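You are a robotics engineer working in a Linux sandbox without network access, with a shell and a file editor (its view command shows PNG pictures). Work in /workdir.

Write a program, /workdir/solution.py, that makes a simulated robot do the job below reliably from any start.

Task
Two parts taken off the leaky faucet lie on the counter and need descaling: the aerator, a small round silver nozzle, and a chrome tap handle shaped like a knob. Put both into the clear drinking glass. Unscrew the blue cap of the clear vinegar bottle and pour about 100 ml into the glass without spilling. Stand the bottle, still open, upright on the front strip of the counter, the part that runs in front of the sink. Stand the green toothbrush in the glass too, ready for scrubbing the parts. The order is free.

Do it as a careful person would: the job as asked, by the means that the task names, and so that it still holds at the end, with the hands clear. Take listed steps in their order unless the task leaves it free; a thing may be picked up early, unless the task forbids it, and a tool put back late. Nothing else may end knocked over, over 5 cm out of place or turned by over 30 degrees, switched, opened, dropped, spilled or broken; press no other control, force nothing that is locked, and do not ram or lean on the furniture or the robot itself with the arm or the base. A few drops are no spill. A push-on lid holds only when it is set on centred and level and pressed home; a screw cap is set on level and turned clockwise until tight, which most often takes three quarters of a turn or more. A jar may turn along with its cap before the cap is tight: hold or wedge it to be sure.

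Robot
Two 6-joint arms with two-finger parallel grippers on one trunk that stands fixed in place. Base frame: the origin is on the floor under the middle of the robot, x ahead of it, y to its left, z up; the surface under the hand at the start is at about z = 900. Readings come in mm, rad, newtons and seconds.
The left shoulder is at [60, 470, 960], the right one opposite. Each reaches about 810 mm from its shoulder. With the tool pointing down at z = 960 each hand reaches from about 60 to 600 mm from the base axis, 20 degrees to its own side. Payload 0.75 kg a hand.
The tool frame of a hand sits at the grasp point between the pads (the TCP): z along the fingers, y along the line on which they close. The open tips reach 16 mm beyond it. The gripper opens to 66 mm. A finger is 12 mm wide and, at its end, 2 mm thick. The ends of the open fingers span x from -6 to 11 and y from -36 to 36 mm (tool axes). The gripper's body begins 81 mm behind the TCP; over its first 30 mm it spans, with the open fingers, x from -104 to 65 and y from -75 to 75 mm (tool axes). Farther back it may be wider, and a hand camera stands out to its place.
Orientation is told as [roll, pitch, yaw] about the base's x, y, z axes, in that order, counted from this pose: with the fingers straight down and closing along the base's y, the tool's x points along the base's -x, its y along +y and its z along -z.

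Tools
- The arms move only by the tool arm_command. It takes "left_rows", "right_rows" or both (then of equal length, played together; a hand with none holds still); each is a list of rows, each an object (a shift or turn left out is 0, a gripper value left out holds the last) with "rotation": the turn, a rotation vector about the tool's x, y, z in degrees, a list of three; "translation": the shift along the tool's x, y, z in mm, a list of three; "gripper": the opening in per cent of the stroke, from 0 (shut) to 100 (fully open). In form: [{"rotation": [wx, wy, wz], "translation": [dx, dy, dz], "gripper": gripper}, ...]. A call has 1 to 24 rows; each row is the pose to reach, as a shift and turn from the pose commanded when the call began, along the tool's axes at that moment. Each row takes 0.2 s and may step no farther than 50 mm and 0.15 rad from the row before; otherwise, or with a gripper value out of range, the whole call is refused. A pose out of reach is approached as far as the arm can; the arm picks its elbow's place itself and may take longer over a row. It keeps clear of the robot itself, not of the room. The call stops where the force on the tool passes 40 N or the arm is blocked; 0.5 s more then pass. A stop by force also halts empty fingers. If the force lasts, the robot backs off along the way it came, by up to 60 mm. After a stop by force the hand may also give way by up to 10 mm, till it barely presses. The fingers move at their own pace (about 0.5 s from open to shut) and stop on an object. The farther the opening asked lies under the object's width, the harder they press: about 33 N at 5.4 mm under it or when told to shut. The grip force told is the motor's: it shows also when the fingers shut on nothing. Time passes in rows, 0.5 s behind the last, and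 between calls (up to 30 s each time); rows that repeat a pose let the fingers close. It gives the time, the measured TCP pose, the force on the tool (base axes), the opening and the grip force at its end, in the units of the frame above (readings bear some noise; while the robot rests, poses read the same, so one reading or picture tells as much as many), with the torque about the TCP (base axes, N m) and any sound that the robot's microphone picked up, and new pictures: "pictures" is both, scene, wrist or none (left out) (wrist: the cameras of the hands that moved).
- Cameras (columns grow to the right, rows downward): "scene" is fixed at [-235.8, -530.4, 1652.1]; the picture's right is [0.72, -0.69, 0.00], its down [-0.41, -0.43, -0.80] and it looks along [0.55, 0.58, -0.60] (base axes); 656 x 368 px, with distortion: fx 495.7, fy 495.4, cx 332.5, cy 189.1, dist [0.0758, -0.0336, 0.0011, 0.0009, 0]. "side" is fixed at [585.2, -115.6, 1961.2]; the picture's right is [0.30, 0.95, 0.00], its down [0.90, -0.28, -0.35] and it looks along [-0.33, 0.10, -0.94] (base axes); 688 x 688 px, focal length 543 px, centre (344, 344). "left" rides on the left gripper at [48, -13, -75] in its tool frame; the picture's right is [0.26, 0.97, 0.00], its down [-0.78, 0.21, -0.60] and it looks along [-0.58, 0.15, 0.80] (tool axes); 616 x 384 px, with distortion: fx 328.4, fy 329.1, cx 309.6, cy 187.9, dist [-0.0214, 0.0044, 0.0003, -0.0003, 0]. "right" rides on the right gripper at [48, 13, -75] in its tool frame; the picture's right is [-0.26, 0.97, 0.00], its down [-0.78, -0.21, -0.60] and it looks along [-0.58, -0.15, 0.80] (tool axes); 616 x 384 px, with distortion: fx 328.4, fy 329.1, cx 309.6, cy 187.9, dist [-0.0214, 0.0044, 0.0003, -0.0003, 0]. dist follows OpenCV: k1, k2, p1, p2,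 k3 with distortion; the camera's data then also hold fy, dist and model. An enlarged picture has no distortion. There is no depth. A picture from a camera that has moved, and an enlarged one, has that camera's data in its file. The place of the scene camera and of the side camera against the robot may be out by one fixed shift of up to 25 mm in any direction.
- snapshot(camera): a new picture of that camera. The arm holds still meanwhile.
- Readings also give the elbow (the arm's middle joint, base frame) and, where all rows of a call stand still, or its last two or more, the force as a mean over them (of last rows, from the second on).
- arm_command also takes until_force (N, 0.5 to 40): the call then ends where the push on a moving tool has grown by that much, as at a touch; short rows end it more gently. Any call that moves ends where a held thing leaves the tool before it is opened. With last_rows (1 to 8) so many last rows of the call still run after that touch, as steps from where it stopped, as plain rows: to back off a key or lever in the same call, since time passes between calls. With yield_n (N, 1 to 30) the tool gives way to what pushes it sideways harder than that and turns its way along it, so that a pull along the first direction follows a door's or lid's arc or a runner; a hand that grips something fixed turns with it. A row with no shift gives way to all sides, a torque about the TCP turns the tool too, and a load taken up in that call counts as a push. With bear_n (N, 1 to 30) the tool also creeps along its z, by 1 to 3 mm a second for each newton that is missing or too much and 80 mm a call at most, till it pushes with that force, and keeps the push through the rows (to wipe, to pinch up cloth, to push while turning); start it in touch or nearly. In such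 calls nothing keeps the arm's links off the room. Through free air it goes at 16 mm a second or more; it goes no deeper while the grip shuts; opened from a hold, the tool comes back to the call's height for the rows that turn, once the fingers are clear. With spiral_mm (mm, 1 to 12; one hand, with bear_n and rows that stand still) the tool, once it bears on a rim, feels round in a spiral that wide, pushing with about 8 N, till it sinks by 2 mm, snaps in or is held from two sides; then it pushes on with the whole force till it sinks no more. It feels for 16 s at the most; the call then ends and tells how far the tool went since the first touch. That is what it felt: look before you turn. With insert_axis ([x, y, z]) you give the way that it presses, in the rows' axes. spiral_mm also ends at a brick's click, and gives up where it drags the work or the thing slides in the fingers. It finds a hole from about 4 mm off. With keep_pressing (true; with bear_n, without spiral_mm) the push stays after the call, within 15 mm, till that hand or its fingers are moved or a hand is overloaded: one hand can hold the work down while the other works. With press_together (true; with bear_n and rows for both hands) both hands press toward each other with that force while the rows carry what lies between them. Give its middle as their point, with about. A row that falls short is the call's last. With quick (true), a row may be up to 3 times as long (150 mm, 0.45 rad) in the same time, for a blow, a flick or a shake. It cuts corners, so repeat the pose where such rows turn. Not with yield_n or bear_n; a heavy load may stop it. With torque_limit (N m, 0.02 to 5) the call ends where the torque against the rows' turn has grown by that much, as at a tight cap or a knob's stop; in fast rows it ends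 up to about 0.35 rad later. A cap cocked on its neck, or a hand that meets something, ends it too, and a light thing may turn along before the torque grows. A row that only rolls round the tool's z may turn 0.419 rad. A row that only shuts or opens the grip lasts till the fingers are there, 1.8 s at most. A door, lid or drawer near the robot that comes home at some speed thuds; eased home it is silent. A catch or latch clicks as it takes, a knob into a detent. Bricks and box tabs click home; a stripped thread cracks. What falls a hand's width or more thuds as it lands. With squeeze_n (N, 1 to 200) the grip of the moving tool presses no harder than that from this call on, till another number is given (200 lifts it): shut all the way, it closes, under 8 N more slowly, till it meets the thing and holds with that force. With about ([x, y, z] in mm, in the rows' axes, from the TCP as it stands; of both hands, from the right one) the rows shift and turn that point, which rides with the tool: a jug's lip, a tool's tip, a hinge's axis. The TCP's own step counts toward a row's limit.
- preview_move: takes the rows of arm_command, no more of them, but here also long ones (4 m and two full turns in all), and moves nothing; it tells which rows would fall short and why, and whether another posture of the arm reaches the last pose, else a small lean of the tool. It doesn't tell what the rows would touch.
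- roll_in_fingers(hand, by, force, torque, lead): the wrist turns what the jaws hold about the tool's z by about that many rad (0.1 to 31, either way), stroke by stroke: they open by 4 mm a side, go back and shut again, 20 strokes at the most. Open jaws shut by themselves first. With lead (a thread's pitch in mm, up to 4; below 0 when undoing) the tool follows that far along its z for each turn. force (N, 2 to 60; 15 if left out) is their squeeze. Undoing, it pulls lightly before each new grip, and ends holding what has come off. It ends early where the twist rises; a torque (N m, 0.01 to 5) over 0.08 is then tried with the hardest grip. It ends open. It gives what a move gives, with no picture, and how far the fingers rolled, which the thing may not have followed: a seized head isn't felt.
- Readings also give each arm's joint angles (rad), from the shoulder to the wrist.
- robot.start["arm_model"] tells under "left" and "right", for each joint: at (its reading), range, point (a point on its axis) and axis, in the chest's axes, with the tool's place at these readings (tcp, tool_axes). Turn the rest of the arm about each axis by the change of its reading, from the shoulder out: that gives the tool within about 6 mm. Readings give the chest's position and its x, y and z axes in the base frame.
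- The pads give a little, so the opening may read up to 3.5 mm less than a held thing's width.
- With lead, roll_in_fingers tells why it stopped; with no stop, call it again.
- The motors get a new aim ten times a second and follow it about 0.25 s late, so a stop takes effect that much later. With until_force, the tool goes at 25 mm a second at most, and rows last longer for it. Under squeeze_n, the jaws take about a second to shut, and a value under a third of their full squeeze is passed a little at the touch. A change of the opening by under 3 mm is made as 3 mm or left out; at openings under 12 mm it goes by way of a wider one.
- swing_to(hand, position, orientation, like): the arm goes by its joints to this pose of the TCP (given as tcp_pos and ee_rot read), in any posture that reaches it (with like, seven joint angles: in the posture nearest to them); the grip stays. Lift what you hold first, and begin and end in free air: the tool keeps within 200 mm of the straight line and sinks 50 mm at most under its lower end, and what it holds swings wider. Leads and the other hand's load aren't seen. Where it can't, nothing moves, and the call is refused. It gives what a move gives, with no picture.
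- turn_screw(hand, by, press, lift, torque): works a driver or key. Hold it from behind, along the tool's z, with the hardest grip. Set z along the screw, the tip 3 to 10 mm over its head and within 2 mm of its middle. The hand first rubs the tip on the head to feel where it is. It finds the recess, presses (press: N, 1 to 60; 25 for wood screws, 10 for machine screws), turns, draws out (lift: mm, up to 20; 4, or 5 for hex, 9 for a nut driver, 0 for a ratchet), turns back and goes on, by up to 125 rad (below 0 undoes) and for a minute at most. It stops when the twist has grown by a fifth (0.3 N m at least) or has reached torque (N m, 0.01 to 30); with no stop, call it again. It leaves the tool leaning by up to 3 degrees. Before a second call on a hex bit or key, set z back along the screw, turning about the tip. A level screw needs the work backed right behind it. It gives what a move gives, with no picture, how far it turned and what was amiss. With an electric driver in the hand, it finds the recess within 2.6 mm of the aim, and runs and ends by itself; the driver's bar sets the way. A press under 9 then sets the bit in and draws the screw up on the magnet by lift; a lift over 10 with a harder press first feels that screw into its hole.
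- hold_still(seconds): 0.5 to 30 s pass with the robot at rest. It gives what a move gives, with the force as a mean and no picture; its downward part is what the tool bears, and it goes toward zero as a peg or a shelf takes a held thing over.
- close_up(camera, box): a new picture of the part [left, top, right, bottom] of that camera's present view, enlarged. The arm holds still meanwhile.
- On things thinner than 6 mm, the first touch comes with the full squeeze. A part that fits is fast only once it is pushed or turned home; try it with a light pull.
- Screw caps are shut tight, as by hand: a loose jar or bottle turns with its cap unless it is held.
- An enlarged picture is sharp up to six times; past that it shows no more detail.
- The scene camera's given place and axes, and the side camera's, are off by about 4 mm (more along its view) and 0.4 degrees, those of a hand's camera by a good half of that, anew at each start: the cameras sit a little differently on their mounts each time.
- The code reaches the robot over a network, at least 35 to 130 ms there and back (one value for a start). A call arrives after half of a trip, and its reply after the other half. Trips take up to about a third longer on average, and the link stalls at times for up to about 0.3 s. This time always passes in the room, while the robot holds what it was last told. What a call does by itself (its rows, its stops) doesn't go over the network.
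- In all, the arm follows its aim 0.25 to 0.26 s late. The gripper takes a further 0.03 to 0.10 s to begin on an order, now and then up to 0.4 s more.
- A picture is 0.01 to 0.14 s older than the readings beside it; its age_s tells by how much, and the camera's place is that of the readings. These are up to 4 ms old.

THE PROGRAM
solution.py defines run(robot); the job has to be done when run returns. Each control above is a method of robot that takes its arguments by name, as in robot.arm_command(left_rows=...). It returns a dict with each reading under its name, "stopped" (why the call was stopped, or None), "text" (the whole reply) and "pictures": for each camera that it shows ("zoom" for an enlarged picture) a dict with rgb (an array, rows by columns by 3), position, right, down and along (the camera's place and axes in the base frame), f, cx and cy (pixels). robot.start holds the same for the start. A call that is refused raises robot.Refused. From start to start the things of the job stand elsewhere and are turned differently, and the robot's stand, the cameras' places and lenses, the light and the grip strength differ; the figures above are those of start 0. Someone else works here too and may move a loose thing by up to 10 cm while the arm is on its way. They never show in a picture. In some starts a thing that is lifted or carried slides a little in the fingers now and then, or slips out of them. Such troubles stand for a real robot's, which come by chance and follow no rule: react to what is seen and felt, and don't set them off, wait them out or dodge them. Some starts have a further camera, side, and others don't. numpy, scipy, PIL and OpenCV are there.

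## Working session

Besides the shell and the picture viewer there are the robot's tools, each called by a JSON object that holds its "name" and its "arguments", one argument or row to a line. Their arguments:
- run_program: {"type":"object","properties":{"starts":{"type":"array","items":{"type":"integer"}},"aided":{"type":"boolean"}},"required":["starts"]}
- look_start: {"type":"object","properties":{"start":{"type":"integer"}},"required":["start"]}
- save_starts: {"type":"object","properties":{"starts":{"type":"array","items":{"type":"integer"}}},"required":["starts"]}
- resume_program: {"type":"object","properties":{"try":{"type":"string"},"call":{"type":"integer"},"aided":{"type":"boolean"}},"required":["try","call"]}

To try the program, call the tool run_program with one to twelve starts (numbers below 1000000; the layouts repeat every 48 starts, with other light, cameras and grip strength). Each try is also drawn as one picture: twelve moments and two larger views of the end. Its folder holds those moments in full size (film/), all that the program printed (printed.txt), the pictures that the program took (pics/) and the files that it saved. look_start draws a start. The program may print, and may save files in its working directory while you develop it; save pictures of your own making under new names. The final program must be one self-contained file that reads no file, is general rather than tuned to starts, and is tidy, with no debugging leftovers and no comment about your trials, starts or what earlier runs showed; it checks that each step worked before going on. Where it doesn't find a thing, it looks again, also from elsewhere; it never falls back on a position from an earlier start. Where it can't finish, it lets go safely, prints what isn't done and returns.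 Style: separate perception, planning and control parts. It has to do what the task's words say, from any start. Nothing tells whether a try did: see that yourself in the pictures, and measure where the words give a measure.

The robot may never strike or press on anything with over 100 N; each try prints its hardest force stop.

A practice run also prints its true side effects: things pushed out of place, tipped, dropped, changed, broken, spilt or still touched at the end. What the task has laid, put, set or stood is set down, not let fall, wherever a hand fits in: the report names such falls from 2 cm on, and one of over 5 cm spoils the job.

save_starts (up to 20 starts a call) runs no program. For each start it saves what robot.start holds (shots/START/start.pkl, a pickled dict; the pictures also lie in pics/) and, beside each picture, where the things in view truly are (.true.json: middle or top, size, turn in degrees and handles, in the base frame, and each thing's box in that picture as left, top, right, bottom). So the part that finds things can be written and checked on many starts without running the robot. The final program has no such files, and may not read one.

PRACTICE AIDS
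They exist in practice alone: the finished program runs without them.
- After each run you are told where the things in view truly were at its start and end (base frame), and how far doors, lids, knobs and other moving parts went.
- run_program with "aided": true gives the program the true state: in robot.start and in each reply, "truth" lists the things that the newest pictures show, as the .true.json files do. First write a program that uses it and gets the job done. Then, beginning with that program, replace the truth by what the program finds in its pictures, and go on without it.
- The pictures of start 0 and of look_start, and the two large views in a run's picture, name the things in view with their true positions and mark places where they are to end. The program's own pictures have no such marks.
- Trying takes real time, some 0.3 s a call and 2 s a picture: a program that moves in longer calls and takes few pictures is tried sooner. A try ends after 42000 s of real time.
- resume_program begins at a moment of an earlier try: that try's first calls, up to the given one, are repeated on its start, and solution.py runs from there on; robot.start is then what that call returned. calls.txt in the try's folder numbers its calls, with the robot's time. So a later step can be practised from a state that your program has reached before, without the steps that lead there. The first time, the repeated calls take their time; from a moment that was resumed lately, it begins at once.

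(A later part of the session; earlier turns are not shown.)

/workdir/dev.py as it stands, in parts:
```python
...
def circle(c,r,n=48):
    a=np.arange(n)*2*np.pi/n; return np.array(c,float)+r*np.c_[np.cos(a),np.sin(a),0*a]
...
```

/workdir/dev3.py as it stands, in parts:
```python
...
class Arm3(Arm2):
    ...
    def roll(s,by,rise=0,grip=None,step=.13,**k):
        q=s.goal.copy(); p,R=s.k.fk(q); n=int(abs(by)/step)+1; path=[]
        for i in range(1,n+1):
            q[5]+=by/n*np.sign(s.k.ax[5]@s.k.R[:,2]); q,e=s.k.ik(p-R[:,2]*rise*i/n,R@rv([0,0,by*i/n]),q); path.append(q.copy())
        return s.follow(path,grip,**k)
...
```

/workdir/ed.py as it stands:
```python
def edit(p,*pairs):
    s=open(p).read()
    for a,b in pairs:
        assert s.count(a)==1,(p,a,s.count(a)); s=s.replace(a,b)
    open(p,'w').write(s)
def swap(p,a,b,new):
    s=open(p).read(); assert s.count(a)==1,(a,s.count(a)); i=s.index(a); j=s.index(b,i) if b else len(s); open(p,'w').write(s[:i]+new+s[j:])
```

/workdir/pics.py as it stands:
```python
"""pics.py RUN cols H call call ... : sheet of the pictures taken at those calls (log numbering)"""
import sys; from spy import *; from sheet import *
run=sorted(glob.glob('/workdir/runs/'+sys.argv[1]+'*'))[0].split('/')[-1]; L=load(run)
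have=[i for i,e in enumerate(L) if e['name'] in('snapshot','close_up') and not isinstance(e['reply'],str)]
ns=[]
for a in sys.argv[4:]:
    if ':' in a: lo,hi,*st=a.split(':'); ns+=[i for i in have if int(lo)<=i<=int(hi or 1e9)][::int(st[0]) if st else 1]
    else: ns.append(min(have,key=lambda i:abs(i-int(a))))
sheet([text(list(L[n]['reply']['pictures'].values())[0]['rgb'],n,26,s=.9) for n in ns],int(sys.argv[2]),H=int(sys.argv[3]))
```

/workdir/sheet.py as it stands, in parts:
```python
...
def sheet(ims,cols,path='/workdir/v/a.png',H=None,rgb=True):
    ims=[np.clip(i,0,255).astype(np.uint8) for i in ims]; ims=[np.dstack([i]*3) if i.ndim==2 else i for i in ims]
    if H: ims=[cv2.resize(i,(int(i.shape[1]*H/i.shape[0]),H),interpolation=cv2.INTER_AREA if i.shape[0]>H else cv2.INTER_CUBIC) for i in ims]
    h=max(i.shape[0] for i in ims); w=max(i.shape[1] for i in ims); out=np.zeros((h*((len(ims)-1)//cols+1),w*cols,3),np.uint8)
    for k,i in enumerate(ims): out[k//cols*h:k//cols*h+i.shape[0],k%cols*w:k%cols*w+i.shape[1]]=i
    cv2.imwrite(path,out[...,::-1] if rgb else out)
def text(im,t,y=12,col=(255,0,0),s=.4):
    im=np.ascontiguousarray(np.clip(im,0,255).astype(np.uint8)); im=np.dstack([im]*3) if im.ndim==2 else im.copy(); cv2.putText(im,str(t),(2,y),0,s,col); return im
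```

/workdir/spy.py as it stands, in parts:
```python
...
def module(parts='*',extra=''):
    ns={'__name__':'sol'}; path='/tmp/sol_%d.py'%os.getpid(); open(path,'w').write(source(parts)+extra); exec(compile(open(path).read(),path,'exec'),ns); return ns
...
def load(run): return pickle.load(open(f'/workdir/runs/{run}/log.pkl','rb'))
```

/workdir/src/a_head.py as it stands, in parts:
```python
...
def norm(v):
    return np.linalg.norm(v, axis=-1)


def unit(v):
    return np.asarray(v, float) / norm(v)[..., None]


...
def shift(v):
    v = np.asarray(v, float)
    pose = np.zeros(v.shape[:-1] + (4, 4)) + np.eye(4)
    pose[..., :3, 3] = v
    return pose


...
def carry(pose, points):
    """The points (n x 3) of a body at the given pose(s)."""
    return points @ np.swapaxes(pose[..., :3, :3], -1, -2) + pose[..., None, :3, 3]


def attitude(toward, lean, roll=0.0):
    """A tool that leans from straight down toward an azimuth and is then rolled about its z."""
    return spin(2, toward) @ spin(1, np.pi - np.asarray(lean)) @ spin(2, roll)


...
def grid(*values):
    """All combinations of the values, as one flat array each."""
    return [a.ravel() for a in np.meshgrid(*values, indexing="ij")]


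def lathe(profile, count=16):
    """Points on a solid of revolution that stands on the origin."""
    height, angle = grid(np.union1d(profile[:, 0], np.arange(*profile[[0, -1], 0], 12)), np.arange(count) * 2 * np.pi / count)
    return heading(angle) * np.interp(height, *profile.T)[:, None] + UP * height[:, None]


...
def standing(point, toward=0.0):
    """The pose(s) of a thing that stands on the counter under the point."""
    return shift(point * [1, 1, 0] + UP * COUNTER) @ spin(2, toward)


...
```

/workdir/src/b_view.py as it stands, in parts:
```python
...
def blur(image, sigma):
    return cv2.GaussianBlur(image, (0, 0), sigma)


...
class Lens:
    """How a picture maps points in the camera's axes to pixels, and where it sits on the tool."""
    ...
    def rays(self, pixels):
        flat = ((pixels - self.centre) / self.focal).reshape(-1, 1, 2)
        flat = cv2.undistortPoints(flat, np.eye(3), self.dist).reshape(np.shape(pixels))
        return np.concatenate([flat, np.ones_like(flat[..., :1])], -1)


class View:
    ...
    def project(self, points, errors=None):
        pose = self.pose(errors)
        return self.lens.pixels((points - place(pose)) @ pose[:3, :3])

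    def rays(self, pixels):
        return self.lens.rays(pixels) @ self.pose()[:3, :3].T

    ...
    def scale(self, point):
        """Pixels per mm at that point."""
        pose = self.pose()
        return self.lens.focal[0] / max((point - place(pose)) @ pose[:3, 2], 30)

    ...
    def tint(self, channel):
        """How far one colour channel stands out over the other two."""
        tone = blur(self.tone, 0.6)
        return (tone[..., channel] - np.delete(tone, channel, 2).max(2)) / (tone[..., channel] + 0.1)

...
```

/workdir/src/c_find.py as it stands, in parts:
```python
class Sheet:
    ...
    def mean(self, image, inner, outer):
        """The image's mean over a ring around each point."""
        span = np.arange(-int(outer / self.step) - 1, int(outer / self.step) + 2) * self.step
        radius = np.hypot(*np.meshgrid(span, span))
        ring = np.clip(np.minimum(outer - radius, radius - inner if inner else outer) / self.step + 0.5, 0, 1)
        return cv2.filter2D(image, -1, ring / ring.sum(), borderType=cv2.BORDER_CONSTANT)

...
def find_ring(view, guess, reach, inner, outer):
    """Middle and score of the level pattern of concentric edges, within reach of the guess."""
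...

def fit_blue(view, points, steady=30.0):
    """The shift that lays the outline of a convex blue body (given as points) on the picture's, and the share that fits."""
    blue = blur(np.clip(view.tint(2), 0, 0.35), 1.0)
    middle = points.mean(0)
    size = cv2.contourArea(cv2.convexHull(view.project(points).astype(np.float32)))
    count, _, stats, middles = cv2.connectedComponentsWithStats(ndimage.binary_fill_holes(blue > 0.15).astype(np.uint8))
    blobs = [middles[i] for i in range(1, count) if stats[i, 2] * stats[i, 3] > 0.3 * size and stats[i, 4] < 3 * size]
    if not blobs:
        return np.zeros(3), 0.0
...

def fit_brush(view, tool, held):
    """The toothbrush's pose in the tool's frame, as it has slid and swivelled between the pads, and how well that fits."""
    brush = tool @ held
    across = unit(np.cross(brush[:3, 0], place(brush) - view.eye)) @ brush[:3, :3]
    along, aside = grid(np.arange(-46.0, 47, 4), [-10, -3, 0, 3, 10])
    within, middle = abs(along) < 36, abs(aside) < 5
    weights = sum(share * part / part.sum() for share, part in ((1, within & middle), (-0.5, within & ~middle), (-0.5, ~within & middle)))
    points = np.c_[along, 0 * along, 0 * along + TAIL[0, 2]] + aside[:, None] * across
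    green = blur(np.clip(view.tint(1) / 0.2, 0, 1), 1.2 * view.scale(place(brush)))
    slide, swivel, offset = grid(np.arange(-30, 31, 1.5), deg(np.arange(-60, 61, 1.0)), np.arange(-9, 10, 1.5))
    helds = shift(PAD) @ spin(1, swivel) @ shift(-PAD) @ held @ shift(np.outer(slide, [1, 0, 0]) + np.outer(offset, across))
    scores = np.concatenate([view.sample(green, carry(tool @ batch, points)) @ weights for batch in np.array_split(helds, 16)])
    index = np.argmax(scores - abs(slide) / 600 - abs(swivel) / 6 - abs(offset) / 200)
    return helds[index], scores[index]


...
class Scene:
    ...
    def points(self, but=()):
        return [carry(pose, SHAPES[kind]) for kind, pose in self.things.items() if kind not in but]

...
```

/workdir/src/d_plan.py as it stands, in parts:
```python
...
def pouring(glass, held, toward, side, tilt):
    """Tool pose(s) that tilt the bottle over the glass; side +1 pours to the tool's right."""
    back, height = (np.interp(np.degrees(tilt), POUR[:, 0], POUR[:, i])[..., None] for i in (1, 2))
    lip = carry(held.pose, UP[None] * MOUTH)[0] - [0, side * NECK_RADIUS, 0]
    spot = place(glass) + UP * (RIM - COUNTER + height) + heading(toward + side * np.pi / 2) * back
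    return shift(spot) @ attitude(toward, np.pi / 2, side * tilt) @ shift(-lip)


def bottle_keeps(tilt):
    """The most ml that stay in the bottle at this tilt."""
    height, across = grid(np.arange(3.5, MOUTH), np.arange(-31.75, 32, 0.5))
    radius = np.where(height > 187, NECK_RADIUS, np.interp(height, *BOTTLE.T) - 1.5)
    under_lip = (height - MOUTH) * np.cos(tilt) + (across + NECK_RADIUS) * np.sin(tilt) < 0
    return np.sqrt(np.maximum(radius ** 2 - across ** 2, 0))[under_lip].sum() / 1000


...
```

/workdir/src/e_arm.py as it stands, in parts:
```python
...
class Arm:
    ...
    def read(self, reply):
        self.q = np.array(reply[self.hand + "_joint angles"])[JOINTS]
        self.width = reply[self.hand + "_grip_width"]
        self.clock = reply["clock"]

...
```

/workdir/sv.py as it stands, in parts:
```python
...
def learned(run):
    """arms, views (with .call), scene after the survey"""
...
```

View /workdir/v/a.png

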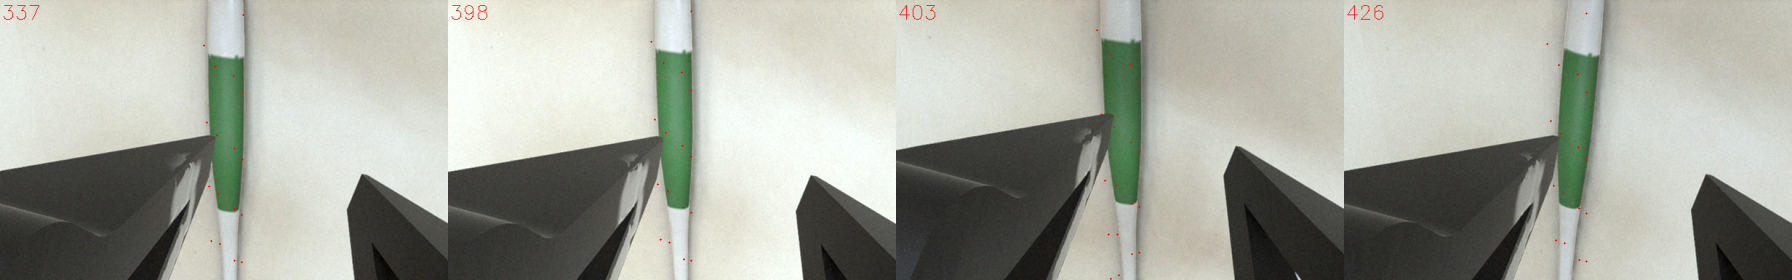

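```bash
cd /workdir && sed -n '/stand_brush/,/#420 /p' runs/032_start62/log.txt | grep -v "swing\|trim" | cut -c1-100 | sed -n '8,44p'; for s in 8 12; do echo == $s; grep -B7 -m1 "left the tool" runs/032_start$s/log.txt | cut -c1-120; done; ls runs/032_start62
```

```text
    #337 refine toothbrush -> True P[476, 159, 900] yaw 163
    #338 follow L arr ->  t=411 miss [0.4, -0.9, 1.2] w=33.8
    #342 follow L arr ->  t=415 miss [1.3, 2.0, 0.2] w=33.8
     #345 follow L arr ->  t=418 miss [0.3, -1.5, 1.3] w=33.8
     #346 follow L arr ->  t=419 miss [0.7, 0.1, -0.3] w=33.8
     #347 follow L arr ->  t=420 miss [0.6, -0.6, 2.3] w=34.0
     #348 follow L arr ->  t=420 miss [0.7, -0.1, 5.3] w=34.2
    #348 sink L 45 -> True t=420 miss [0.7, -0.1, 5.3] w=34.2
    #350 grip L 0 ->  t=423 miss [0.8, -0.2, -0.0] w=13.9
    #351 follow L arr ->  t=424 miss [-0.7, -0.1, 0.8] w=13.9
    #352 follow L arr ->  t=425 miss [0.4, 1.0, 0.4] w=13.9
   #352 hand_over L P[327, 174, 1049]
    #355 grip R 50 ->  t=431 miss [-5.4, 1.7, 4.7] w=50.2
    #363 fit_brush P[327, 174, 1049] P[-1, 0, 18] -> (P[-1, -1, 17] 0.885) 
    #364 follow R arr ->  t=447 miss [1.1, 0.4, -0.3] w=50.2
    #365 follow R arr ->  t=448 miss [1.3, -0.2, 1.4] w=50.2
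    #369 grip R 0 ->  t=452 miss [1.1, -0.5, 3.8] w=3.1
    #370 grip L 34 ->  t=454 miss [0.3, -1.6, 3.5] w=34.0
    #372 follow L arr ->  t=457 miss [-0.5, 0.9, -0.7] w=34.0
    #377 grip L 66 ->  t=466 miss [1.1, 1.6, -1.3] w=66.0
     #387 find_ring [539.33, -141.01, 1010.0] 22 32.5 36.5 -> ([538.45, -138.25, 1010.0] 0.69) 
    #387 refine glass -> True P[538, -138, 900] yaw 0
   #387 watch R arr 135 -> True 
  !! bring Setback the right hand has no hold on the toothbrush
 !! offer_brush Setback the right hand has no hold on the toothbrush
!! stand_brush Setback the right hand has no hold on the toothbrush
PRINT Setback: the right hand has no hold on the toothbrush.
#387 recover 
 #390 grip R 19 ->  t=486 miss [1.0, 0.7, -5.3] w=18.8
#391 stand_brush 
 #391 offer_brush 
  #391 bring toothbrush 135
   #391 take toothbrush
    #391 search toothbrush
     #391 look_over 
     #447 find toothbrush (   ) -> True P[523, -424, 900] yaw 135
    #448 grip R 34 ->  t=558 miss [3.1, -1.6, -1.9] w=33.8
== 8
    #349 find_ring [310.18, -169.34, 947.0] 22 8 17 -> ([311.63, -168.18, 947.0] 0.378) 
   #349 refine knob -> True P[312, -168, 900] yaw -140
   #350 follow R arr ->  t=437 miss [-0.4, -1.3, 0.6] w=56.3
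   #353 trim R ->  t=440 miss [1.2, -0.2, 1.6] w=56.3
   #354 follow R arr ->  t=442 miss [0.8, -0.4, 1.2] w=56.3
   #355 grip R 0 ->  t=443 miss [0.2, 0.1, 0.8] w=32.8
   #356 follow R arr ->  t=444 miss [-0.6, -0.3, -1.7] w=32.8
   !! follow Setback the right arm stopped: stopped in row 6 (right hand): the held thing left the tool; the commanded p
== 12
     #403 follow L arr ->  t=499 miss [1.7, -0.8, 1.4] w=34.0
     #404 follow L arr ->  t=500 miss [2.0, -0.8, 4.3] w=34.3
    #404 sink L 45 -> True t=500 miss [2.0, -0.8, 4.3] w=34.3
    #406 grip L 0 ->  t=502 miss [-0.4, 0.4, 0.2] w=8.2
    #407 follow L arr ->  t=503 miss [0.5, 0.9, -1.0] w=8.2
    #408 follow L arr ->  t=504 miss [0.7, 0.8, -0.0] w=8.2
    #409 grip R 66 ->  t=506 miss [-5.7, 1.9, 4.2] w=66.0
     !! swing Setback the left arm stopped: stopped (left hand): the held thing left the tool; the commanded pose is now
calls.txt
film
film.png
log.pkl
log.txt
pics
printed.txt
solution.py
```

```bash
cd /workdir && export OMP_NUM_THREADS=1 OPENBLAS_NUM_THREADS=1 && cat runs/032_start62/printed.txt | cut -c1-400 | tail -8; python pics.py 032_start62 3 330 363 387 395; python - <<'E'
from spy import *
L=load('032_start62')
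for i in range(366,392):
    r=L[i]['reply']
    print(i,L[i]['name'][:5],r.get('right_grip_width'),r.get('right_gripper_force'),r.get('right_tcp_pos'),[ (k,v) for k,v in r.items() if 'sound' in k or 'hear' in k],r.get('stopped'))
print(L[379]['reply']['text'][:100],list(L[379]['reply']))
E
grep -h "grip . 0 " runs/03[12]*/log.txt | grep -o "w=.*" | sort -t= -k2 -n | head -24 | tr '\n' ' '
```

```text
The glass holds about 110 ml. | the right hand has no hold on the toothbrush. | 3 | The job is done.
366 arm_c 50.2 0.1 [345.2, 152.9, 1117.7] [] None
367 arm_c 50.2 0.0 [341.9, 154.3, 1115.6] [] None
368 arm_c 50.2 0.0 [346.1, 151.8, 1121.2] [] None
369 arm_c 3.1 33.0 [344.5, 152.3, 1123.1] [] None
370 arm_c 1.6 33.3 [345.6, 151.7, 1124.6] [] None
371 hold_ 1.6 33.0 [345.5, 151.5, 1125.3] [] None
372 arm_c 1.6 33.0 [345.7, 151.4, 1126.6] [] None
373 swing 1.6 32.9 [345.8, 151.3, 1127.1] [] None
374 hold_ 1.6 32.6 [346.0, 151.0, 1127.7] [] None
375 swing 1.6 32.8 [345.9, 150.6, 1129.2] [] None
376 hold_ 1.6 32.8 [346.2, 150.8, 1130.0] [] None
377 arm_c 1.6 32.5 [345.9, 150.2, 1130.4] [] None
378 swing 1.6 32.9 [539.3, -150.8, 1323.0] [] None
379 hold_ 1.6 32.6 [539.3, -151.5, 1323.5] [] None
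380 swing 1.6 32.7 [542.9, -154.0, 1189.5] [] None
381 hold_ 1.6 32.7 [542.8, -154.2, 1187.8] [] None
382 swing 1.6 33.1 [543.0, -153.9, 1186.5] [] None
383 hold_ 1.6 32.3 [543.0, -153.8, 1186.1] [] None
384 arm_c 1.6 32.5 [543.2, -153.8, 1185.7] [] None
385 arm_c 1.6 33.2 [543.3, -153.8, 1185.4] [] None
386 arm_c 1.6 33.4 [543.3, -153.8, 1185.2] [] None
387 close None None None [] None
388 hold_ 1.6 33.1 [543.1, -153.7, 1185.2] [] None
389 hold_ 1.6 33.0 [543.2, -153.7, 1184.9] [] None
390 arm_c 18.8 0.0 [543.1, -153.7, 1184.6] [] None
391 hold_ 18.8 0.1 [543.1, -153.7, 1184.4] [] None
clock: 469.4
left_tcp_pos: [344.4, 453.4, 1372.5]
left_ee_rot: [-0.18, 0.918, 2.489]
left_wrist_forc ['stopped', 'text', 'clock', 'left_tcp_pos', 'left_ee_rot', 'left_wrist_force', 'left_mean force', 'left_moment', 'left_grip_width', 'left_gripper_force', 'left_joint angles', 'left_elbow', 'right_tcp_pos', 'right_ee_rot', 'right_wrist_force', 'right_mean force', 'right_moment', 'right_grip_width', 'right_gripper_force', 'right_joint angles', 'right_elbow', 'chest position', 'chest axes', 'pictures']
w=0.0 w=0.0 w=0.0 w=0.0 w=3.1 w=3.7 w=3.8 w=4.0 w=5.0 w=7.2 w=7.5 w=7.8 w=8.1 w=8.2 w=8.2 w=8.3 w=8.3 w=8.4 w=13.9 w=13.9 w=13.9 w=14.0 w=23.0 w=23.1 
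```

View /workdir/v/a.png

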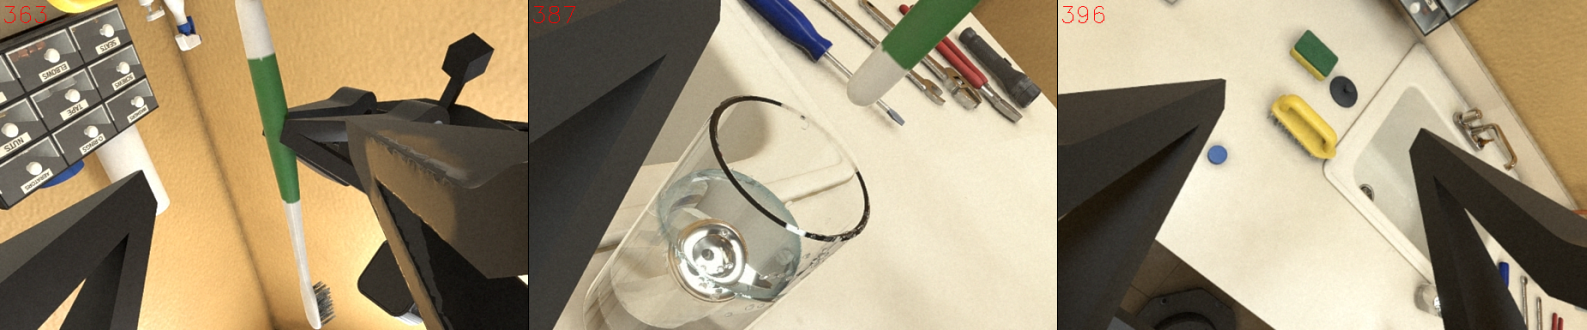

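```bash
cd /workdir && export OMP_NUM_THREADS=1 OPENBLAS_NUM_THREADS=1 && cp -r src src_old3 && cat > dv.py <<'E'
from spy import *; from sheet import *
import types
globals().update({k:v for k,v in module().items() if not k.startswith('__')})
class Fixed(View):
    def __init__(s,d):
        s.rgb=d['rgb']; s._p=d['pose']; s.camera=types.SimpleNamespace(white=d['white']); s.lens=Lens.__new__(Lens); s.lens.__dict__.update(d['lens'])
    def pose(s,errors=None): return s._p
def cases(fn):
    for f in sorted(glob.glob('/workdir/data/*.pkl')):
        for d in pickle.load(open(f,'rb')):
            if d['fn']==fn: yield f.split('/')[-1][:-4].replace('start',''),d
def dots(view,pts,img=None,col=(255,0,0),r=1):
    img=view.rgb.copy() if img is None else img
    for p in view.project(pts): cv2.circle(img,tuple(np.round(p).astype(int).tolist()),r,col,-1)
    return img
E
python - <<'E'
from ed import *
swap('src/c_find.py','def fit_blue(','def fit_brush(','''def fit_blue(view, points):
    """The shift that lays the outline of a convex blue body (given as points) on the picture's, and the share that fits."""
    blue = blur(np.clip(view.tint(2), 0, 0.35), 1.0)
    middle = points.mean(0)
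    pixel, expected = view.scale(middle), view.project(middle)
    half = int(26 * pixel)
    hull = cv2.convexHull(view.project(points).astype(np.float32))[:, 0]
    body = cv2.fillConvexPoly(np.zeros((2 * half + 1,) * 2, np.float32), np.int32(hull - expected + half + 0.5), 1)
    match = cv2.filter2D(blue, -1, blur(body, 0.5 * pixel) - blur(body, 2 * pixel), borderType=cv2.BORDER_CONSTANT)
    pixels = np.dstack(np.meshgrid(*map(np.arange, view.lens.size))).reshape(-1, 2).astype(float)
    ray = unit(view.rays(pixels[np.argmax(match.ravel() * (norm(pixels - expected) < 30 * pixel))]))
    axes = np.linalg.svd(ray[None])[2]      # along the ray, and across it
    start = view.eye + ray * norm(middle - view.eye) - middle
    offset = np.zeros(3)
    for reach in (4.0, 2.0, 1.2):
        hull = cv2.convexHull(view.project(points + start + offset @ axes).astype(np.float32))[:, 0]
        hull = np.vstack([hull, hull[:1]])
        run = np.r_[0, np.cumsum(norm(np.diff(hull, axis=0)))]
        line = np.stack([np.interp(np.arange(90) * run[-1] / 90, run, column) for column in hull.T], -1)
        normals = unit(np.roll(line, -1, 0) - np.roll(line, 1, 0))[:, ::-1] * [1, -1]
        normals *= np.sign(((line - line.mean(0)) * normals).sum())
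        probes = line[:, None] + normals[:, None] * np.linspace(-1, 1, 41)[:, None] * max(reach * pixel, 4)
        profiles = cv2.remap(blue, probes.astype(np.float32), None, cv2.INTER_LINEAR, borderMode=cv2.BORDER_REPLICATE)
        steepest = ndimage.gaussian_filter1d(profiles, 1.5, axis=1, order=1).argmin(1)
        good = (np.ptp(profiles, axis=1) > 0.12) & (steepest % 40 > 0)
        extents = (probes[np.arange(90), steepest] * normals).sum(1)[good]

        def misses(x):
            return np.r_[((view.project(points + start + x @ axes) @ normals[good].T).max(0) - extents) / pixel, x / 30]

        fit = least_squares(misses, offset, bounds=([-25, -8, -8], [25, 8, 8]), loss="cauchy", f_scale=reach / 4, max_nfev=12)
        offset = fit.x
    return start + offset @ axes, (abs(fit.fun[:-3]) < 0.6).sum() / 90


''')
E
cat > t1.py <<'E'
from dv import *
ims=[]; k=0
for name,d in cases('fit_blue'):
    v=Fixed(d); P=d['args'][0]
    if 'sight_held' not in d['who']:
        m,s=fit_blue(v,P)
        if norm(m-d['res'][0])>2.5 or s<.55: print('   stand',name,d['call'],d['res'][0],'%.2f'%d['res'][1],m,'%.2f'%s)
        continue
    m,s=fit_blue(v,P); line=f"{name:7} {d['call']} {d['who'][1][:5]} old {d['res'][0]} {d['res'][1]:.2f} new {m} {s:.2f}"
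    if d['who'][1]=='uncap':
        m2,s2=fit_blue(v,P[-96:]); line+=f" lid {m2} {s2:.2f}"
    print(line)
E
python t1.py
```

```text
031_18  129 uncap old [  7.5 -15.7 -11.5] 0.47 new [-0.8 -2.9  4.8] 0.77 lid [-0.9 -2.8  5. ] 0.99
031_18  133 uncap old [-1.4  2.8  7.1] 0.43 new [-0.2  2.9  6. ] 0.42 lid [-8.9 12.6 17.8] 1.00
031_18  176 pour old [ 3.7 10.6 -2.5] 0.72 new [ 3.7 10.5 -2.5] 0.69
   stand 031_18 266 [-3.9  0.8 -1.7] 0.54 [-3.9  0.8 -1.7] 0.54
031_40  121 uncap old [3.6 1.7 5.1] 0.86 new [3.6 1.7 5.1] 0.87 lid [3.2 1.2 5.7] 0.92
031_40  123 uncap old [-0.   0.   0.6] 0.84 new [-0.1 -0.   0.6] 0.84 lid [-0.4 -0.4  1.1] 0.92
031_40  162 pour old [ 1.7  1.4 -6.6] 0.53 new [ 1.9  2.  -6.7] 0.54
   stand 031_40 243 [-4.4  2.5 -2.5] 0.54 [-4.3  2.4 -2.5] 0.54
031_41  127 uncap old [ 3.4 -8.5 -9.4] 0.54 new [ 3.4 -8.4 -9.2] 0.54 lid [-1.9  0.6  2.3] 1.00
031_41  131 uncap old [-5.4  8.3 12.4] 0.66 new [ 1.6 -1.   2. ] 0.47 lid [-5.5  8.5 12.6] 1.00
031_41  176 pour old [-9.3 -9.6 -4.2] 0.56 new [-9.3 -9.6 -4.2] 0.57
   stand 031_41 261 [ 6.1  1.4 -2.4] 0.54 [ 6.1  1.4 -2.4] 0.54
031_9   89 uncap old [0.4 0.6 5.1] 0.87 new [0.4 0.6 5.2] 0.87 lid [-0.1 -0.1  6. ] 0.97
031_9   94 uncap old [-0.6  0.   2.8] 0.82 new [-0.6  0.1  2.8] 0.82 lid [-0.9 -0.3  3.2] 0.96
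031_9   137 pour old [ 8.1  5.  -5. ] 0.54 new [ 8.6  5.  -5. ] 0.59
   stand 031_9 221 [-7.1  0.6 -1.6] 0.54 [-7.   0.5 -1.5] 0.54
032_10  84 uncap old [ 1.9 -0.6  4.4] 0.86 new [ 1.9 -0.6  4.3] 0.87 lid [ 1.6 -1.   4.9] 0.98
032_10  88 uncap old [-0.1  0.1  2.1] 0.88 new [-0.1  0.1  2.1] 0.88 lid [-0.4 -0.3  2.5] 0.92
032_10  129 pour old [ 3.6  2.4 -5.7] 0.48 new [ 3.5  2.3 -5.6] 0.49
   stand 032_10 216 [-7.9  2.4 -0.5] 0.54 [-7.9  2.4 -0.5] 0.54
032_12  89 uncap old [ 3.  -2.6  0.9] 0.89 new [ 2.9 -2.6  1. ] 0.89 lid [ 2.5 -1.9  1.8] 0.94
032_12  94 uncap old [-0.1  0.3  0.1] 0.86 new [-0.1  0.3  0.1] 0.86 lid [-0.4  0.8  0.6] 0.93
032_12  136 pour old [-13.7 -22.   -7.7] 0.48 new [-13.7 -22.3  -7.7] 0.48
   stand 032_12 229 [13.7 27.3 -0.1] 0.54 [12.2 24.9 -1.3] 0.52
032_13  87 uncap old [3.4 7.1 0.9] 0.84 new [3.4 7.1 1. ] 0.84 lid [2.8 6.3 1.9] 0.92
032_13  92 uncap old [-0.2  0.3  1.2] 0.86 new [-0.2  0.3  1.2] 0.84 lid [-0.7 -0.3  1.9] 0.90
032_13  137 pour old [12.6 -1.3 -7. ] 0.84 new [12.8 -1.2 -7. ] 0.86
   stand 032_13 226 [-13.8   6.3  -1.6] 0.53 [-13.8   6.3  -1.6] 0.53
032_15  131 uncap old [0.6 0.1 4.7] 0.80 new [0.6 0.1 4.7] 0.79 lid [0.3 0.6 5.3] 0.97
032_15  134 uncap old [-0.  -0.1  1.3] 0.80 new [-0.  -0.2  1.2] 0.80 lid [-0.3  0.3  1.7] 0.98
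032_15  176 pour old [ 1.9 -3.4 -4.3] 0.67 new [ 1.9 -3.3 -4.3] 0.66
   stand 032_15 260 [-3.6 -4.  -0.9] 0.54 [-3.4 -3.8 -0.8] 0.54
032_6   88 uncap old [2.2 1.4 3.3] 0.86 new [2.2 1.4 3.3] 0.86 lid [1.6 0.6 4.3] 0.89
032_6   93 uncap old [-0.8 -0.1  3.3] 0.84 new [-0.8 -0.1  3.3] 0.84 lid [-1.1 -0.5  3.7] 0.89
032_6   141 pour old [ 5.9  4.  -6.5] 0.64 new [ 5.8  3.8 -6.4] 0.61
   stand 032_6 227 [-6.3  2.  -2.9] 0.53 [-6.2  1.9 -2.9] 0.54
032_62  88 uncap old [-0.4 -5.4  2.3] 0.78 new [-0.4 -5.4  2.3] 0.78 lid [-0.8 -4.9  2.9] 1.00
032_62  90 uncap old [ 0.  -0.6 -0. ] 0.78 new [-0.  -0.5  0.1] 0.73 lid [-0.4 -0.   0.5] 0.99
032_62  135 pour old [ 6.1 -1.2 -3.3] 0.63 new [ 6.1 -1.2 -3.3] 0.63
   stand 032_62 230 [-3.8 -2.1 -2.2] 0.53 [-3.9 -2.3 -2.3] 0.53
032_66  133 uncap old [  3.6 -15.6 -14.8] 0.51 new [-3.3 -3.6 -0. ] 0.73 lid [-3.6 -3.3  0.4] 1.00
032_66  136 uncap old [0.1 1.1 4.4] 0.44 new [0.6 1.5 4.3] 0.47 lid [-7.7 11.6 15.5] 1.00
032_66  180 pour old [10.5  6.9  3.1] 0.69 new [10.4  7.2  3.1] 0.70
   stand 032_66 316 [-12.5   1.8  -1.4] 0.53 [-12.6   1.8  -1.4] 0.53
032_67  134 uncap old [  9.5 -14.2 -10. ] 0.46 new [-0.2 -0.3  7. ] 0.80 lid [-0.6 -0.   7.4] 1.00
032_67  139 uncap old [-9.8 13.1 18.5] 0.73 new [0.3 1.8 5.5] 0.39 lid [-9.8 13.  18.5] 0.99
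032_67  190 pour old [-131.9 -436.3 -145.8] 0.59 new [ -9.4  -9.5 -10.3] 0.53
032_71  89 uncap old [-2.5  0.4  1.9] 0.83 new [-2.5  0.4  1.9] 0.84 lid [-3.2 -0.4  3. ] 0.92
032_71  93 uncap old [-0.7  0.1  0.8] 0.78 new [-0.8  0.1  0.8] 0.78 lid [-1.1 -0.3  1.3] 0.93
032_71  135 pour old [-0.3  0.4  0.1] 0.72 new [-0.2  0.5  0. ] 0.70
   stand 032_71 215 [-4.8  3.9 -1.6] 0.53 [-4.7  3.9 -1.6] 0.53
032_8   89 uncap old [-5.5  5.6  2.3] 0.79 new [-5.5  5.5  2.4] 0.77 lid [-5.8  5.1  2.9] 0.90
032_8   94 uncap old [-0.4  0.6  2.4] 0.70 new [-0.4  0.6  2.4] 0.69 lid [-0.6  0.4  2.7] 0.94
032_8   137 pour old [ 3.6  2.4 -0.2] 0.67 new [ 3.5  2.3 -0.2] 0.62
   stand 032_8 214 [-0.   1.8 -1.5] 0.54 [-0.1  1.9 -1.5] 0.54
```

```bash
cd /workdir && export OMP_NUM_THREADS=1 OPENBLAS_NUM_THREADS=1 && cat > t1.py <<'E'
from dv import *
ims=[]
for name,d in cases('fit_blue'):
    v=Fixed(d); P=d['args'][0]
    if len(P)>100: continue
    m,s=fit_blue(v,P); c=P.mean(0); ray=unit(c-v.eye); ax=unit(P[-48:].mean(0)-P[:48].mean(0))
    print(name,d['call'],d['who'][1][:5],'dist %.0f along %.1f (%.1f%%) across'%(norm(c-v.eye),m@ray,100*m@ray/norm(c-v.eye)),m-ray*(m@ray),'aspect %.0f'%np.degrees(np.arcsin(ax@-ray)),'%.2f'%s) if d['who'][1]=='pour' else 0
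    if (name,d['who'][1]) in [(n,'pour') for n in('032_12','032_13','032_67','031_41','032_10','032_71')]+[('032_10','sight'),('032_8','sight')]:
        k=3; px=v.project(c+m); h=int(21*v.scale(c+m)); im=cv2.getRectSubPix(v.rgb,(2*h,2*h),tuple(px)); f=330/(2*h); im=cv2.resize(im,(330,330),interpolation=cv2.INTER_CUBIC)
        for p in v.project(P[::2]+m): cv2.circle(im,tuple(np.int32((p-px)*f+165).tolist()),1,(255,0,0),-1)
        ims.append(text(im,name,20,s=.7))
sheet(ims,4)
E
python t1.py
```

```text
031_18 176 pour dist 237 along -6.6 (-2.8%) across [ 6.8  4.8 -3.9] aspect 62 0.69
031_40 162 pour dist 289 along 4.4 (1.5%) across [-0.  -1.7 -5.6] aspect 70 0.54
031_41 176 pour dist 291 along 5.3 (1.8%) across [-11.6  -5.   -3. ] aspect 67 0.57
031_9 137 pour dist 235 along 10.3 (4.4%) across [ 2.  -2.6 -2.9] aspect 66 0.59
032_10 129 pour dist 234 along 5.2 (2.2%) across [ 0.1 -1.5 -4.5] aspect 68 0.49
032_12 136 pour dist 235 along 9.2 (3.9%) across [-19.5 -15.4  -6.3] aspect 64 0.48
032_13 137 pour dist 296 along 9.8 (3.3%) across [ 6.1 -7.8 -4.3] aspect 60 0.86
032_15 176 pour dist 230 along 4.4 (1.9%) across [-1.5 -0.7 -3.4] aspect 59 0.66
032_6 141 pour dist 239 along 7.7 (3.2%) across [ 1.6 -2.4 -4.8] aspect 67 0.61
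032_62 135 pour dist 228 along 6.0 (2.6%) across [ 1.7  2.6 -2. ] aspect 57 0.63
032_66 180 pour dist 233 along -2.1 (-0.9%) across [11.4  5.3  2.8] aspect 58 0.70
032_67 190 pour dist 320 along 14.1 (4.4%) across [-5.8  3.5 -6.2] aspect -14 0.53
032_71 135 pour dist 235 along 0.2 (0.1%) across [-0.3  0.3  0.1] aspect 65 0.70
032_8 137 pour dist 241 along 4.1 (1.7%) across [ 0.7 -0.5  0.8] aspect 65 0.62
```

View /workdir/v/a.png

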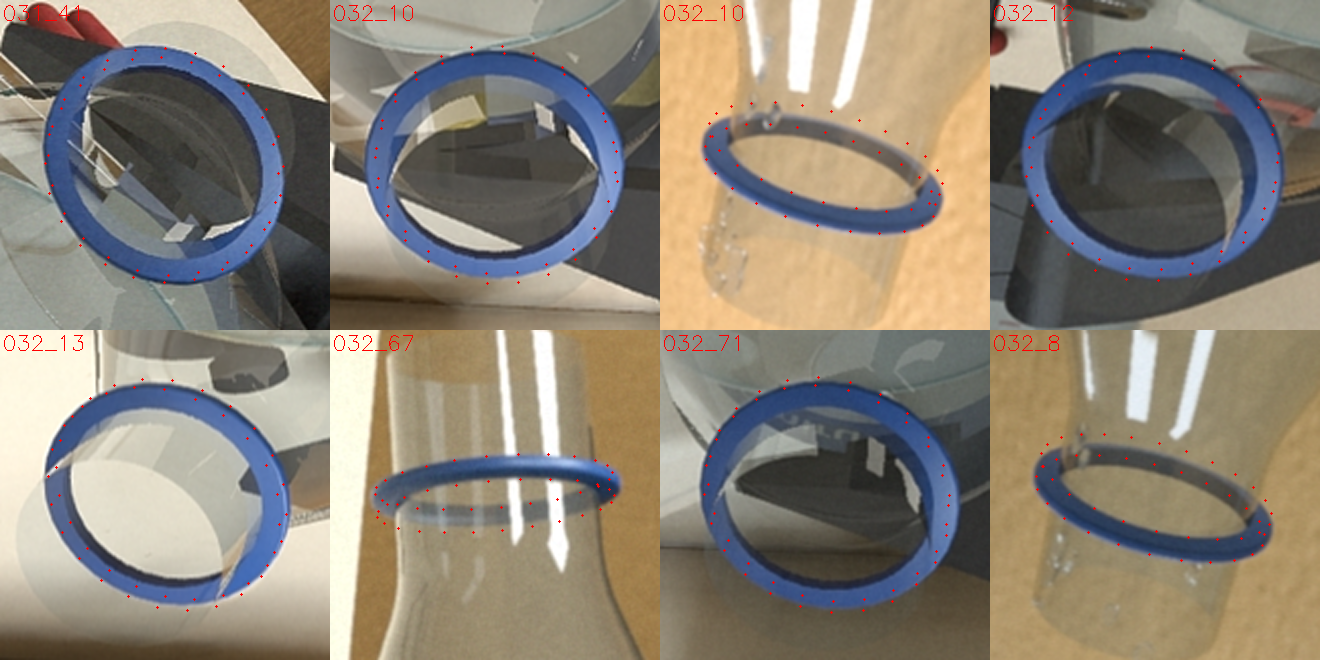

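```bash
cd /workdir && export OMP_NUM_THREADS=1 OPENBLAS_NUM_THREADS=1 && cat > t1.py <<'E'
from dv import *
C=[(n,Fixed(d),d) for n,d in cases('fit_blue') if len(d['args'][0])<100]
def frame(P):
    a,b=P[:48].mean(0),P[48:].mean(0); z=unit(b-a); x=unit(P[0]-a); T=shift(a-z*200); T[:3,:3]=np.c_[x,np.cross(z,x),z]; return T
for prof in([(200,15),(203,15)],[(199.3,14.8),(200.3,15.3),(201.3,14.8)],[(199.5,15.1),(201,15.1)],[(199.3,14.3),(200.3,15),(201.3,14.3)]):
    M=lathe(np.array(prof,float),48); A=[];S=[];Z=[];T=[]
    for n,v,d in C:
        F=frame(d['args'][0]); P=carry(F,M); m,s=fit_blue(v,P); c=P.mean(0)
        if d['who'][1]=='pour': A.append((100*m@unit(c-v.eye)/norm(c-v.eye),s)); T.append((n,m@F[:3,:3]))
        else: Z.append((m[2],s))
    print(prof,'pour along%,share',np.mean(A,0).round(2).tolist(),np.std(A,0).round(2).tolist(),'stand z,share',np.mean(Z,0).round(2).tolist())
    if prof[1][1]==15.3: print(' '.join(f'{n}{m}' for n,m in T))
print([ (t,round(bottle_keeps(deg(t)))) for t in range(55,101,5)])
held=Held('bottle',inv(shift((0,0,120))@attitude(0.,np.pi/2)@shift((0,0,14))))
def table(held):
    o=[]
    for t in range(0,101,5):
        P=pouring(standing(np.zeros(3)),held,0.,1,deg(t)); depth,side=grid(np.r_[FINGER,80],[-1,1]); balls=np.vstack([np.c_[np.full_like(depth,3),side*(27+1+.175*depth),16-depth,6+.2*depth],PALM])
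        G=carry(standing(np.zeros(3)),lathe(GLASS,40)); o.append('%d:%.0f/%.0f'%(t,(cdist(carry(P,balls[:,:3]),G).min(1)-balls[:,3]).min(),cdist(carry(P@held.pose,lathe(BOTTLE[:-2],40)),G).min()))
    print(' '.join(o))
table(held); table(Held('bottle',shift((12,0,-8))@held.pose))
E
python t1.py; for r in runs/03[12]*; do ./lg $(basename $r) "bout" "PRINT" | grep -m1 ":" | python3 -c "
import sys
l=sys.stdin.read().split(); print([x.split(':')[0] for x in l if ':' in x and int(x.split('/')[1])>20][:1],end='')"; done
```

```text
[(200, 15), (203, 15)] pour along%,share [1.95, 0.62] [1.97, 0.1] stand z,share [-1.7, 0.54]
[(199.3, 14.8), (200.3, 15.3), (201.3, 14.8)] pour along%,share [0.14, 0.7] [2.07, 0.07] stand z,share [0.19, 0.6]
031_18[ 4.5  8.3 10. ] 031_40[ 1.  -4.6 -2.3] 031_41[-12.2   1.2  -2.8] 031_9[ 2.6 -0.5 -4.5] 032_10[ 1.2 -3.3 -2.5] 032_12[-24.2   2.6  -7.3] 032_13[11.8 -4.4 -3.8] 032_15[-0.5  1.8 -3.3] 032_6[ 2.5 -2.6 -4.4] 032_62[ 4.6  1.1 -2.6] 032_66[ 9.7  3.6 11.8] 032_67[-8.6 -5.6 -5.2] 032_71[-1.9 -1.2  5.5] 032_8[0.7 1.2 1. ]
[(199.5, 15.1), (201, 15.1)] pour along%,share [0.32, 0.68] [1.95, 0.1] stand z,share [0.44, 0.61]
[(199.3, 14.3), (200.3, 15), (201.3, 14.3)] pour along%,share [-1.78, 0.71] [1.79, 0.09] stand z,share [-1.12, 0.6]
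[(55, 493), (60, 490), (65, 480), (70, 460), (75, 423), (80, 346), (85, 232), (90, 116), (95, 27), (100, 2)]
0:90/26 5:81/33 10:74/42 15:66/48 20:53/52 25:42/52 30:32/50 35:25/44 40:20/37 45:18/28 50:23/25 55:28/23 60:33/19 65:39/17 70:44/14 75:43/14 80:41/13 85:41/14 90:40/15 95:41/18 100:41/20
0:97/26 5:86/33 10:77/42 15:70/48 20:59/52 25:45/52 30:33/50 35:24/44 40:15/37 45:9/28 50:12/25 55:16/23 60:20/19 65:26/17 70:31/14 75:35/14 80:34/13 85:32/14 90:31/15 95:31/18 100:31/20
['85.0']['83.5']['84.3']['85.0']['87.4']['85.8']['85.0']['82.5']['85.0']['85.8'][][]['83.5']['81.7']
```

```bash
cd /workdir && export OMP_NUM_THREADS=1 OPENBLAS_NUM_THREADS=1 && grep -h -B1 "refine .* False" runs/032_start{8,12}/log.txt | cut -c1-120; ./lg 032_start12 "drop knob" stand_brush | head -20; python pics.py 032_start12 3 260 285 351 356 && cp v/a.png v/b.png && python pics.py 032_start8 3 260 230 292 297 && python -c "
import cv2,numpy as np
cv2.imwrite('v/a.png',np.vstack([cv2.imread('v/b.png'),cv2.imread('v/a.png')]))"
cat > t1.py <<'E'
from sv import *
import re
for R in sorted(glob.glob('runs/032*')):
    R=R[5:]; arms,V,sc=learned(R); log=open(f'runs/{R}/log.txt').read()
    calls=[int(c) for c in re.findall(r'#(\d+) liquid_in',log)]
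    if not calls: continue
    g=[m for m in re.findall(r'#(\d+) refine glass -> True P\[(.*?)\]',log) if int(m[0])<calls[0]][-1]; g=np.array(eval(g[1]),float); g[2]=RIM
    r=[find_ring(V[c],g,22,32.5,36.5) for c in calls[:1]+calls[1:40][-16::2]]
    print(R,' '.join('%.0f/%.2f'%(norm(p-g),s) for p,s in r),flush=True)
E
python t1.py
```

```text
    #230 find_ring [307.23, -10.52, 910.0] 22 9 13.5 -> ([312.16, -31.5, 910.0] 0.00778) 
   #230 refine aerator -> False P[307, -11, 900] yaw 0
--
    #285 find_ring [271.51, -155.96, 947.0] 22 8 17 -> ([269.6, -158.27, 947.0] 0.106) 
   #285 refine knob -> False P[272, -156, 900] yaw 10
--
    #351 find_ring [272.12, -158.88, 947.0] 22 8 17 -> ([269.6, -157.41, 947.0] 0.0698) 
   #351 refine knob -> False P[272, -159, 900] yaw -20
#276 drop knob
  #276 take knob
   #285 refine knob -> False P[272, -156, 900] yaw 10 ring 0.106
   #286 search knob
    #342 find knob -> True P[269, -151, 900] yaw -20
  #342 take knob
   #346 refine knob -> True P[272, -159, 900] yaw -20 ring 0.373
   #351 refine knob -> False P[272, -159, 900] yaw -20 ring 0.0698
   #370 refine glass -> True P[497, -35, 900] ring 0.611
  #370 watch R 105 -> True
 #381 area_in P[497, -35, 900] 50 -> 1.76e+03
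#381 stand_brush
032_start10 4/0.39 4/0.54 1/0.55 1/0.58 1/0.57 4/0.56 4/0.55 4/0.60 4/0.58
032_start12 4/0.29 2/0.28 0/0.30 0/0.30 0/0.29 0/0.29 0/0.29 1/0.30 1/0.32
032_start13 1/0.49 1/0.73 0/0.74 1/0.74 5/0.68 4/0.66 0/0.64 0/0.64 5/0.63
032_start15 0/0.39 0/0.46 1/0.65 0/0.64 1/0.55 1/0.56 1/0.55 1/0.54 1/0.56
032_start6 1/0.41 1/0.40 1/0.39 2/0.41 2/0.41 2/0.38 1/0.37 2/0.50 2/0.52
032_start62 1/0.37 0/0.63 0/0.66 1/0.63 0/0.61 1/0.62 1/0.62 1/0.62 4/0.60
032_start66 4/0.11 17/0.08 19/0.11 9/0.10 20/0.12 21/0.13 18/0.19 20/0.16 16/0.16
032_start71 4/0.41 4/0.42 5/0.44 4/0.43 1/0.57 1/0.52 1/0.56 1/0.54 1/0.59
032_start8 0/0.38 1/0.38 4/0.37 5/0.37 4/0.32 5/0.47 5/0.35 5/0.52 5/0.50
```

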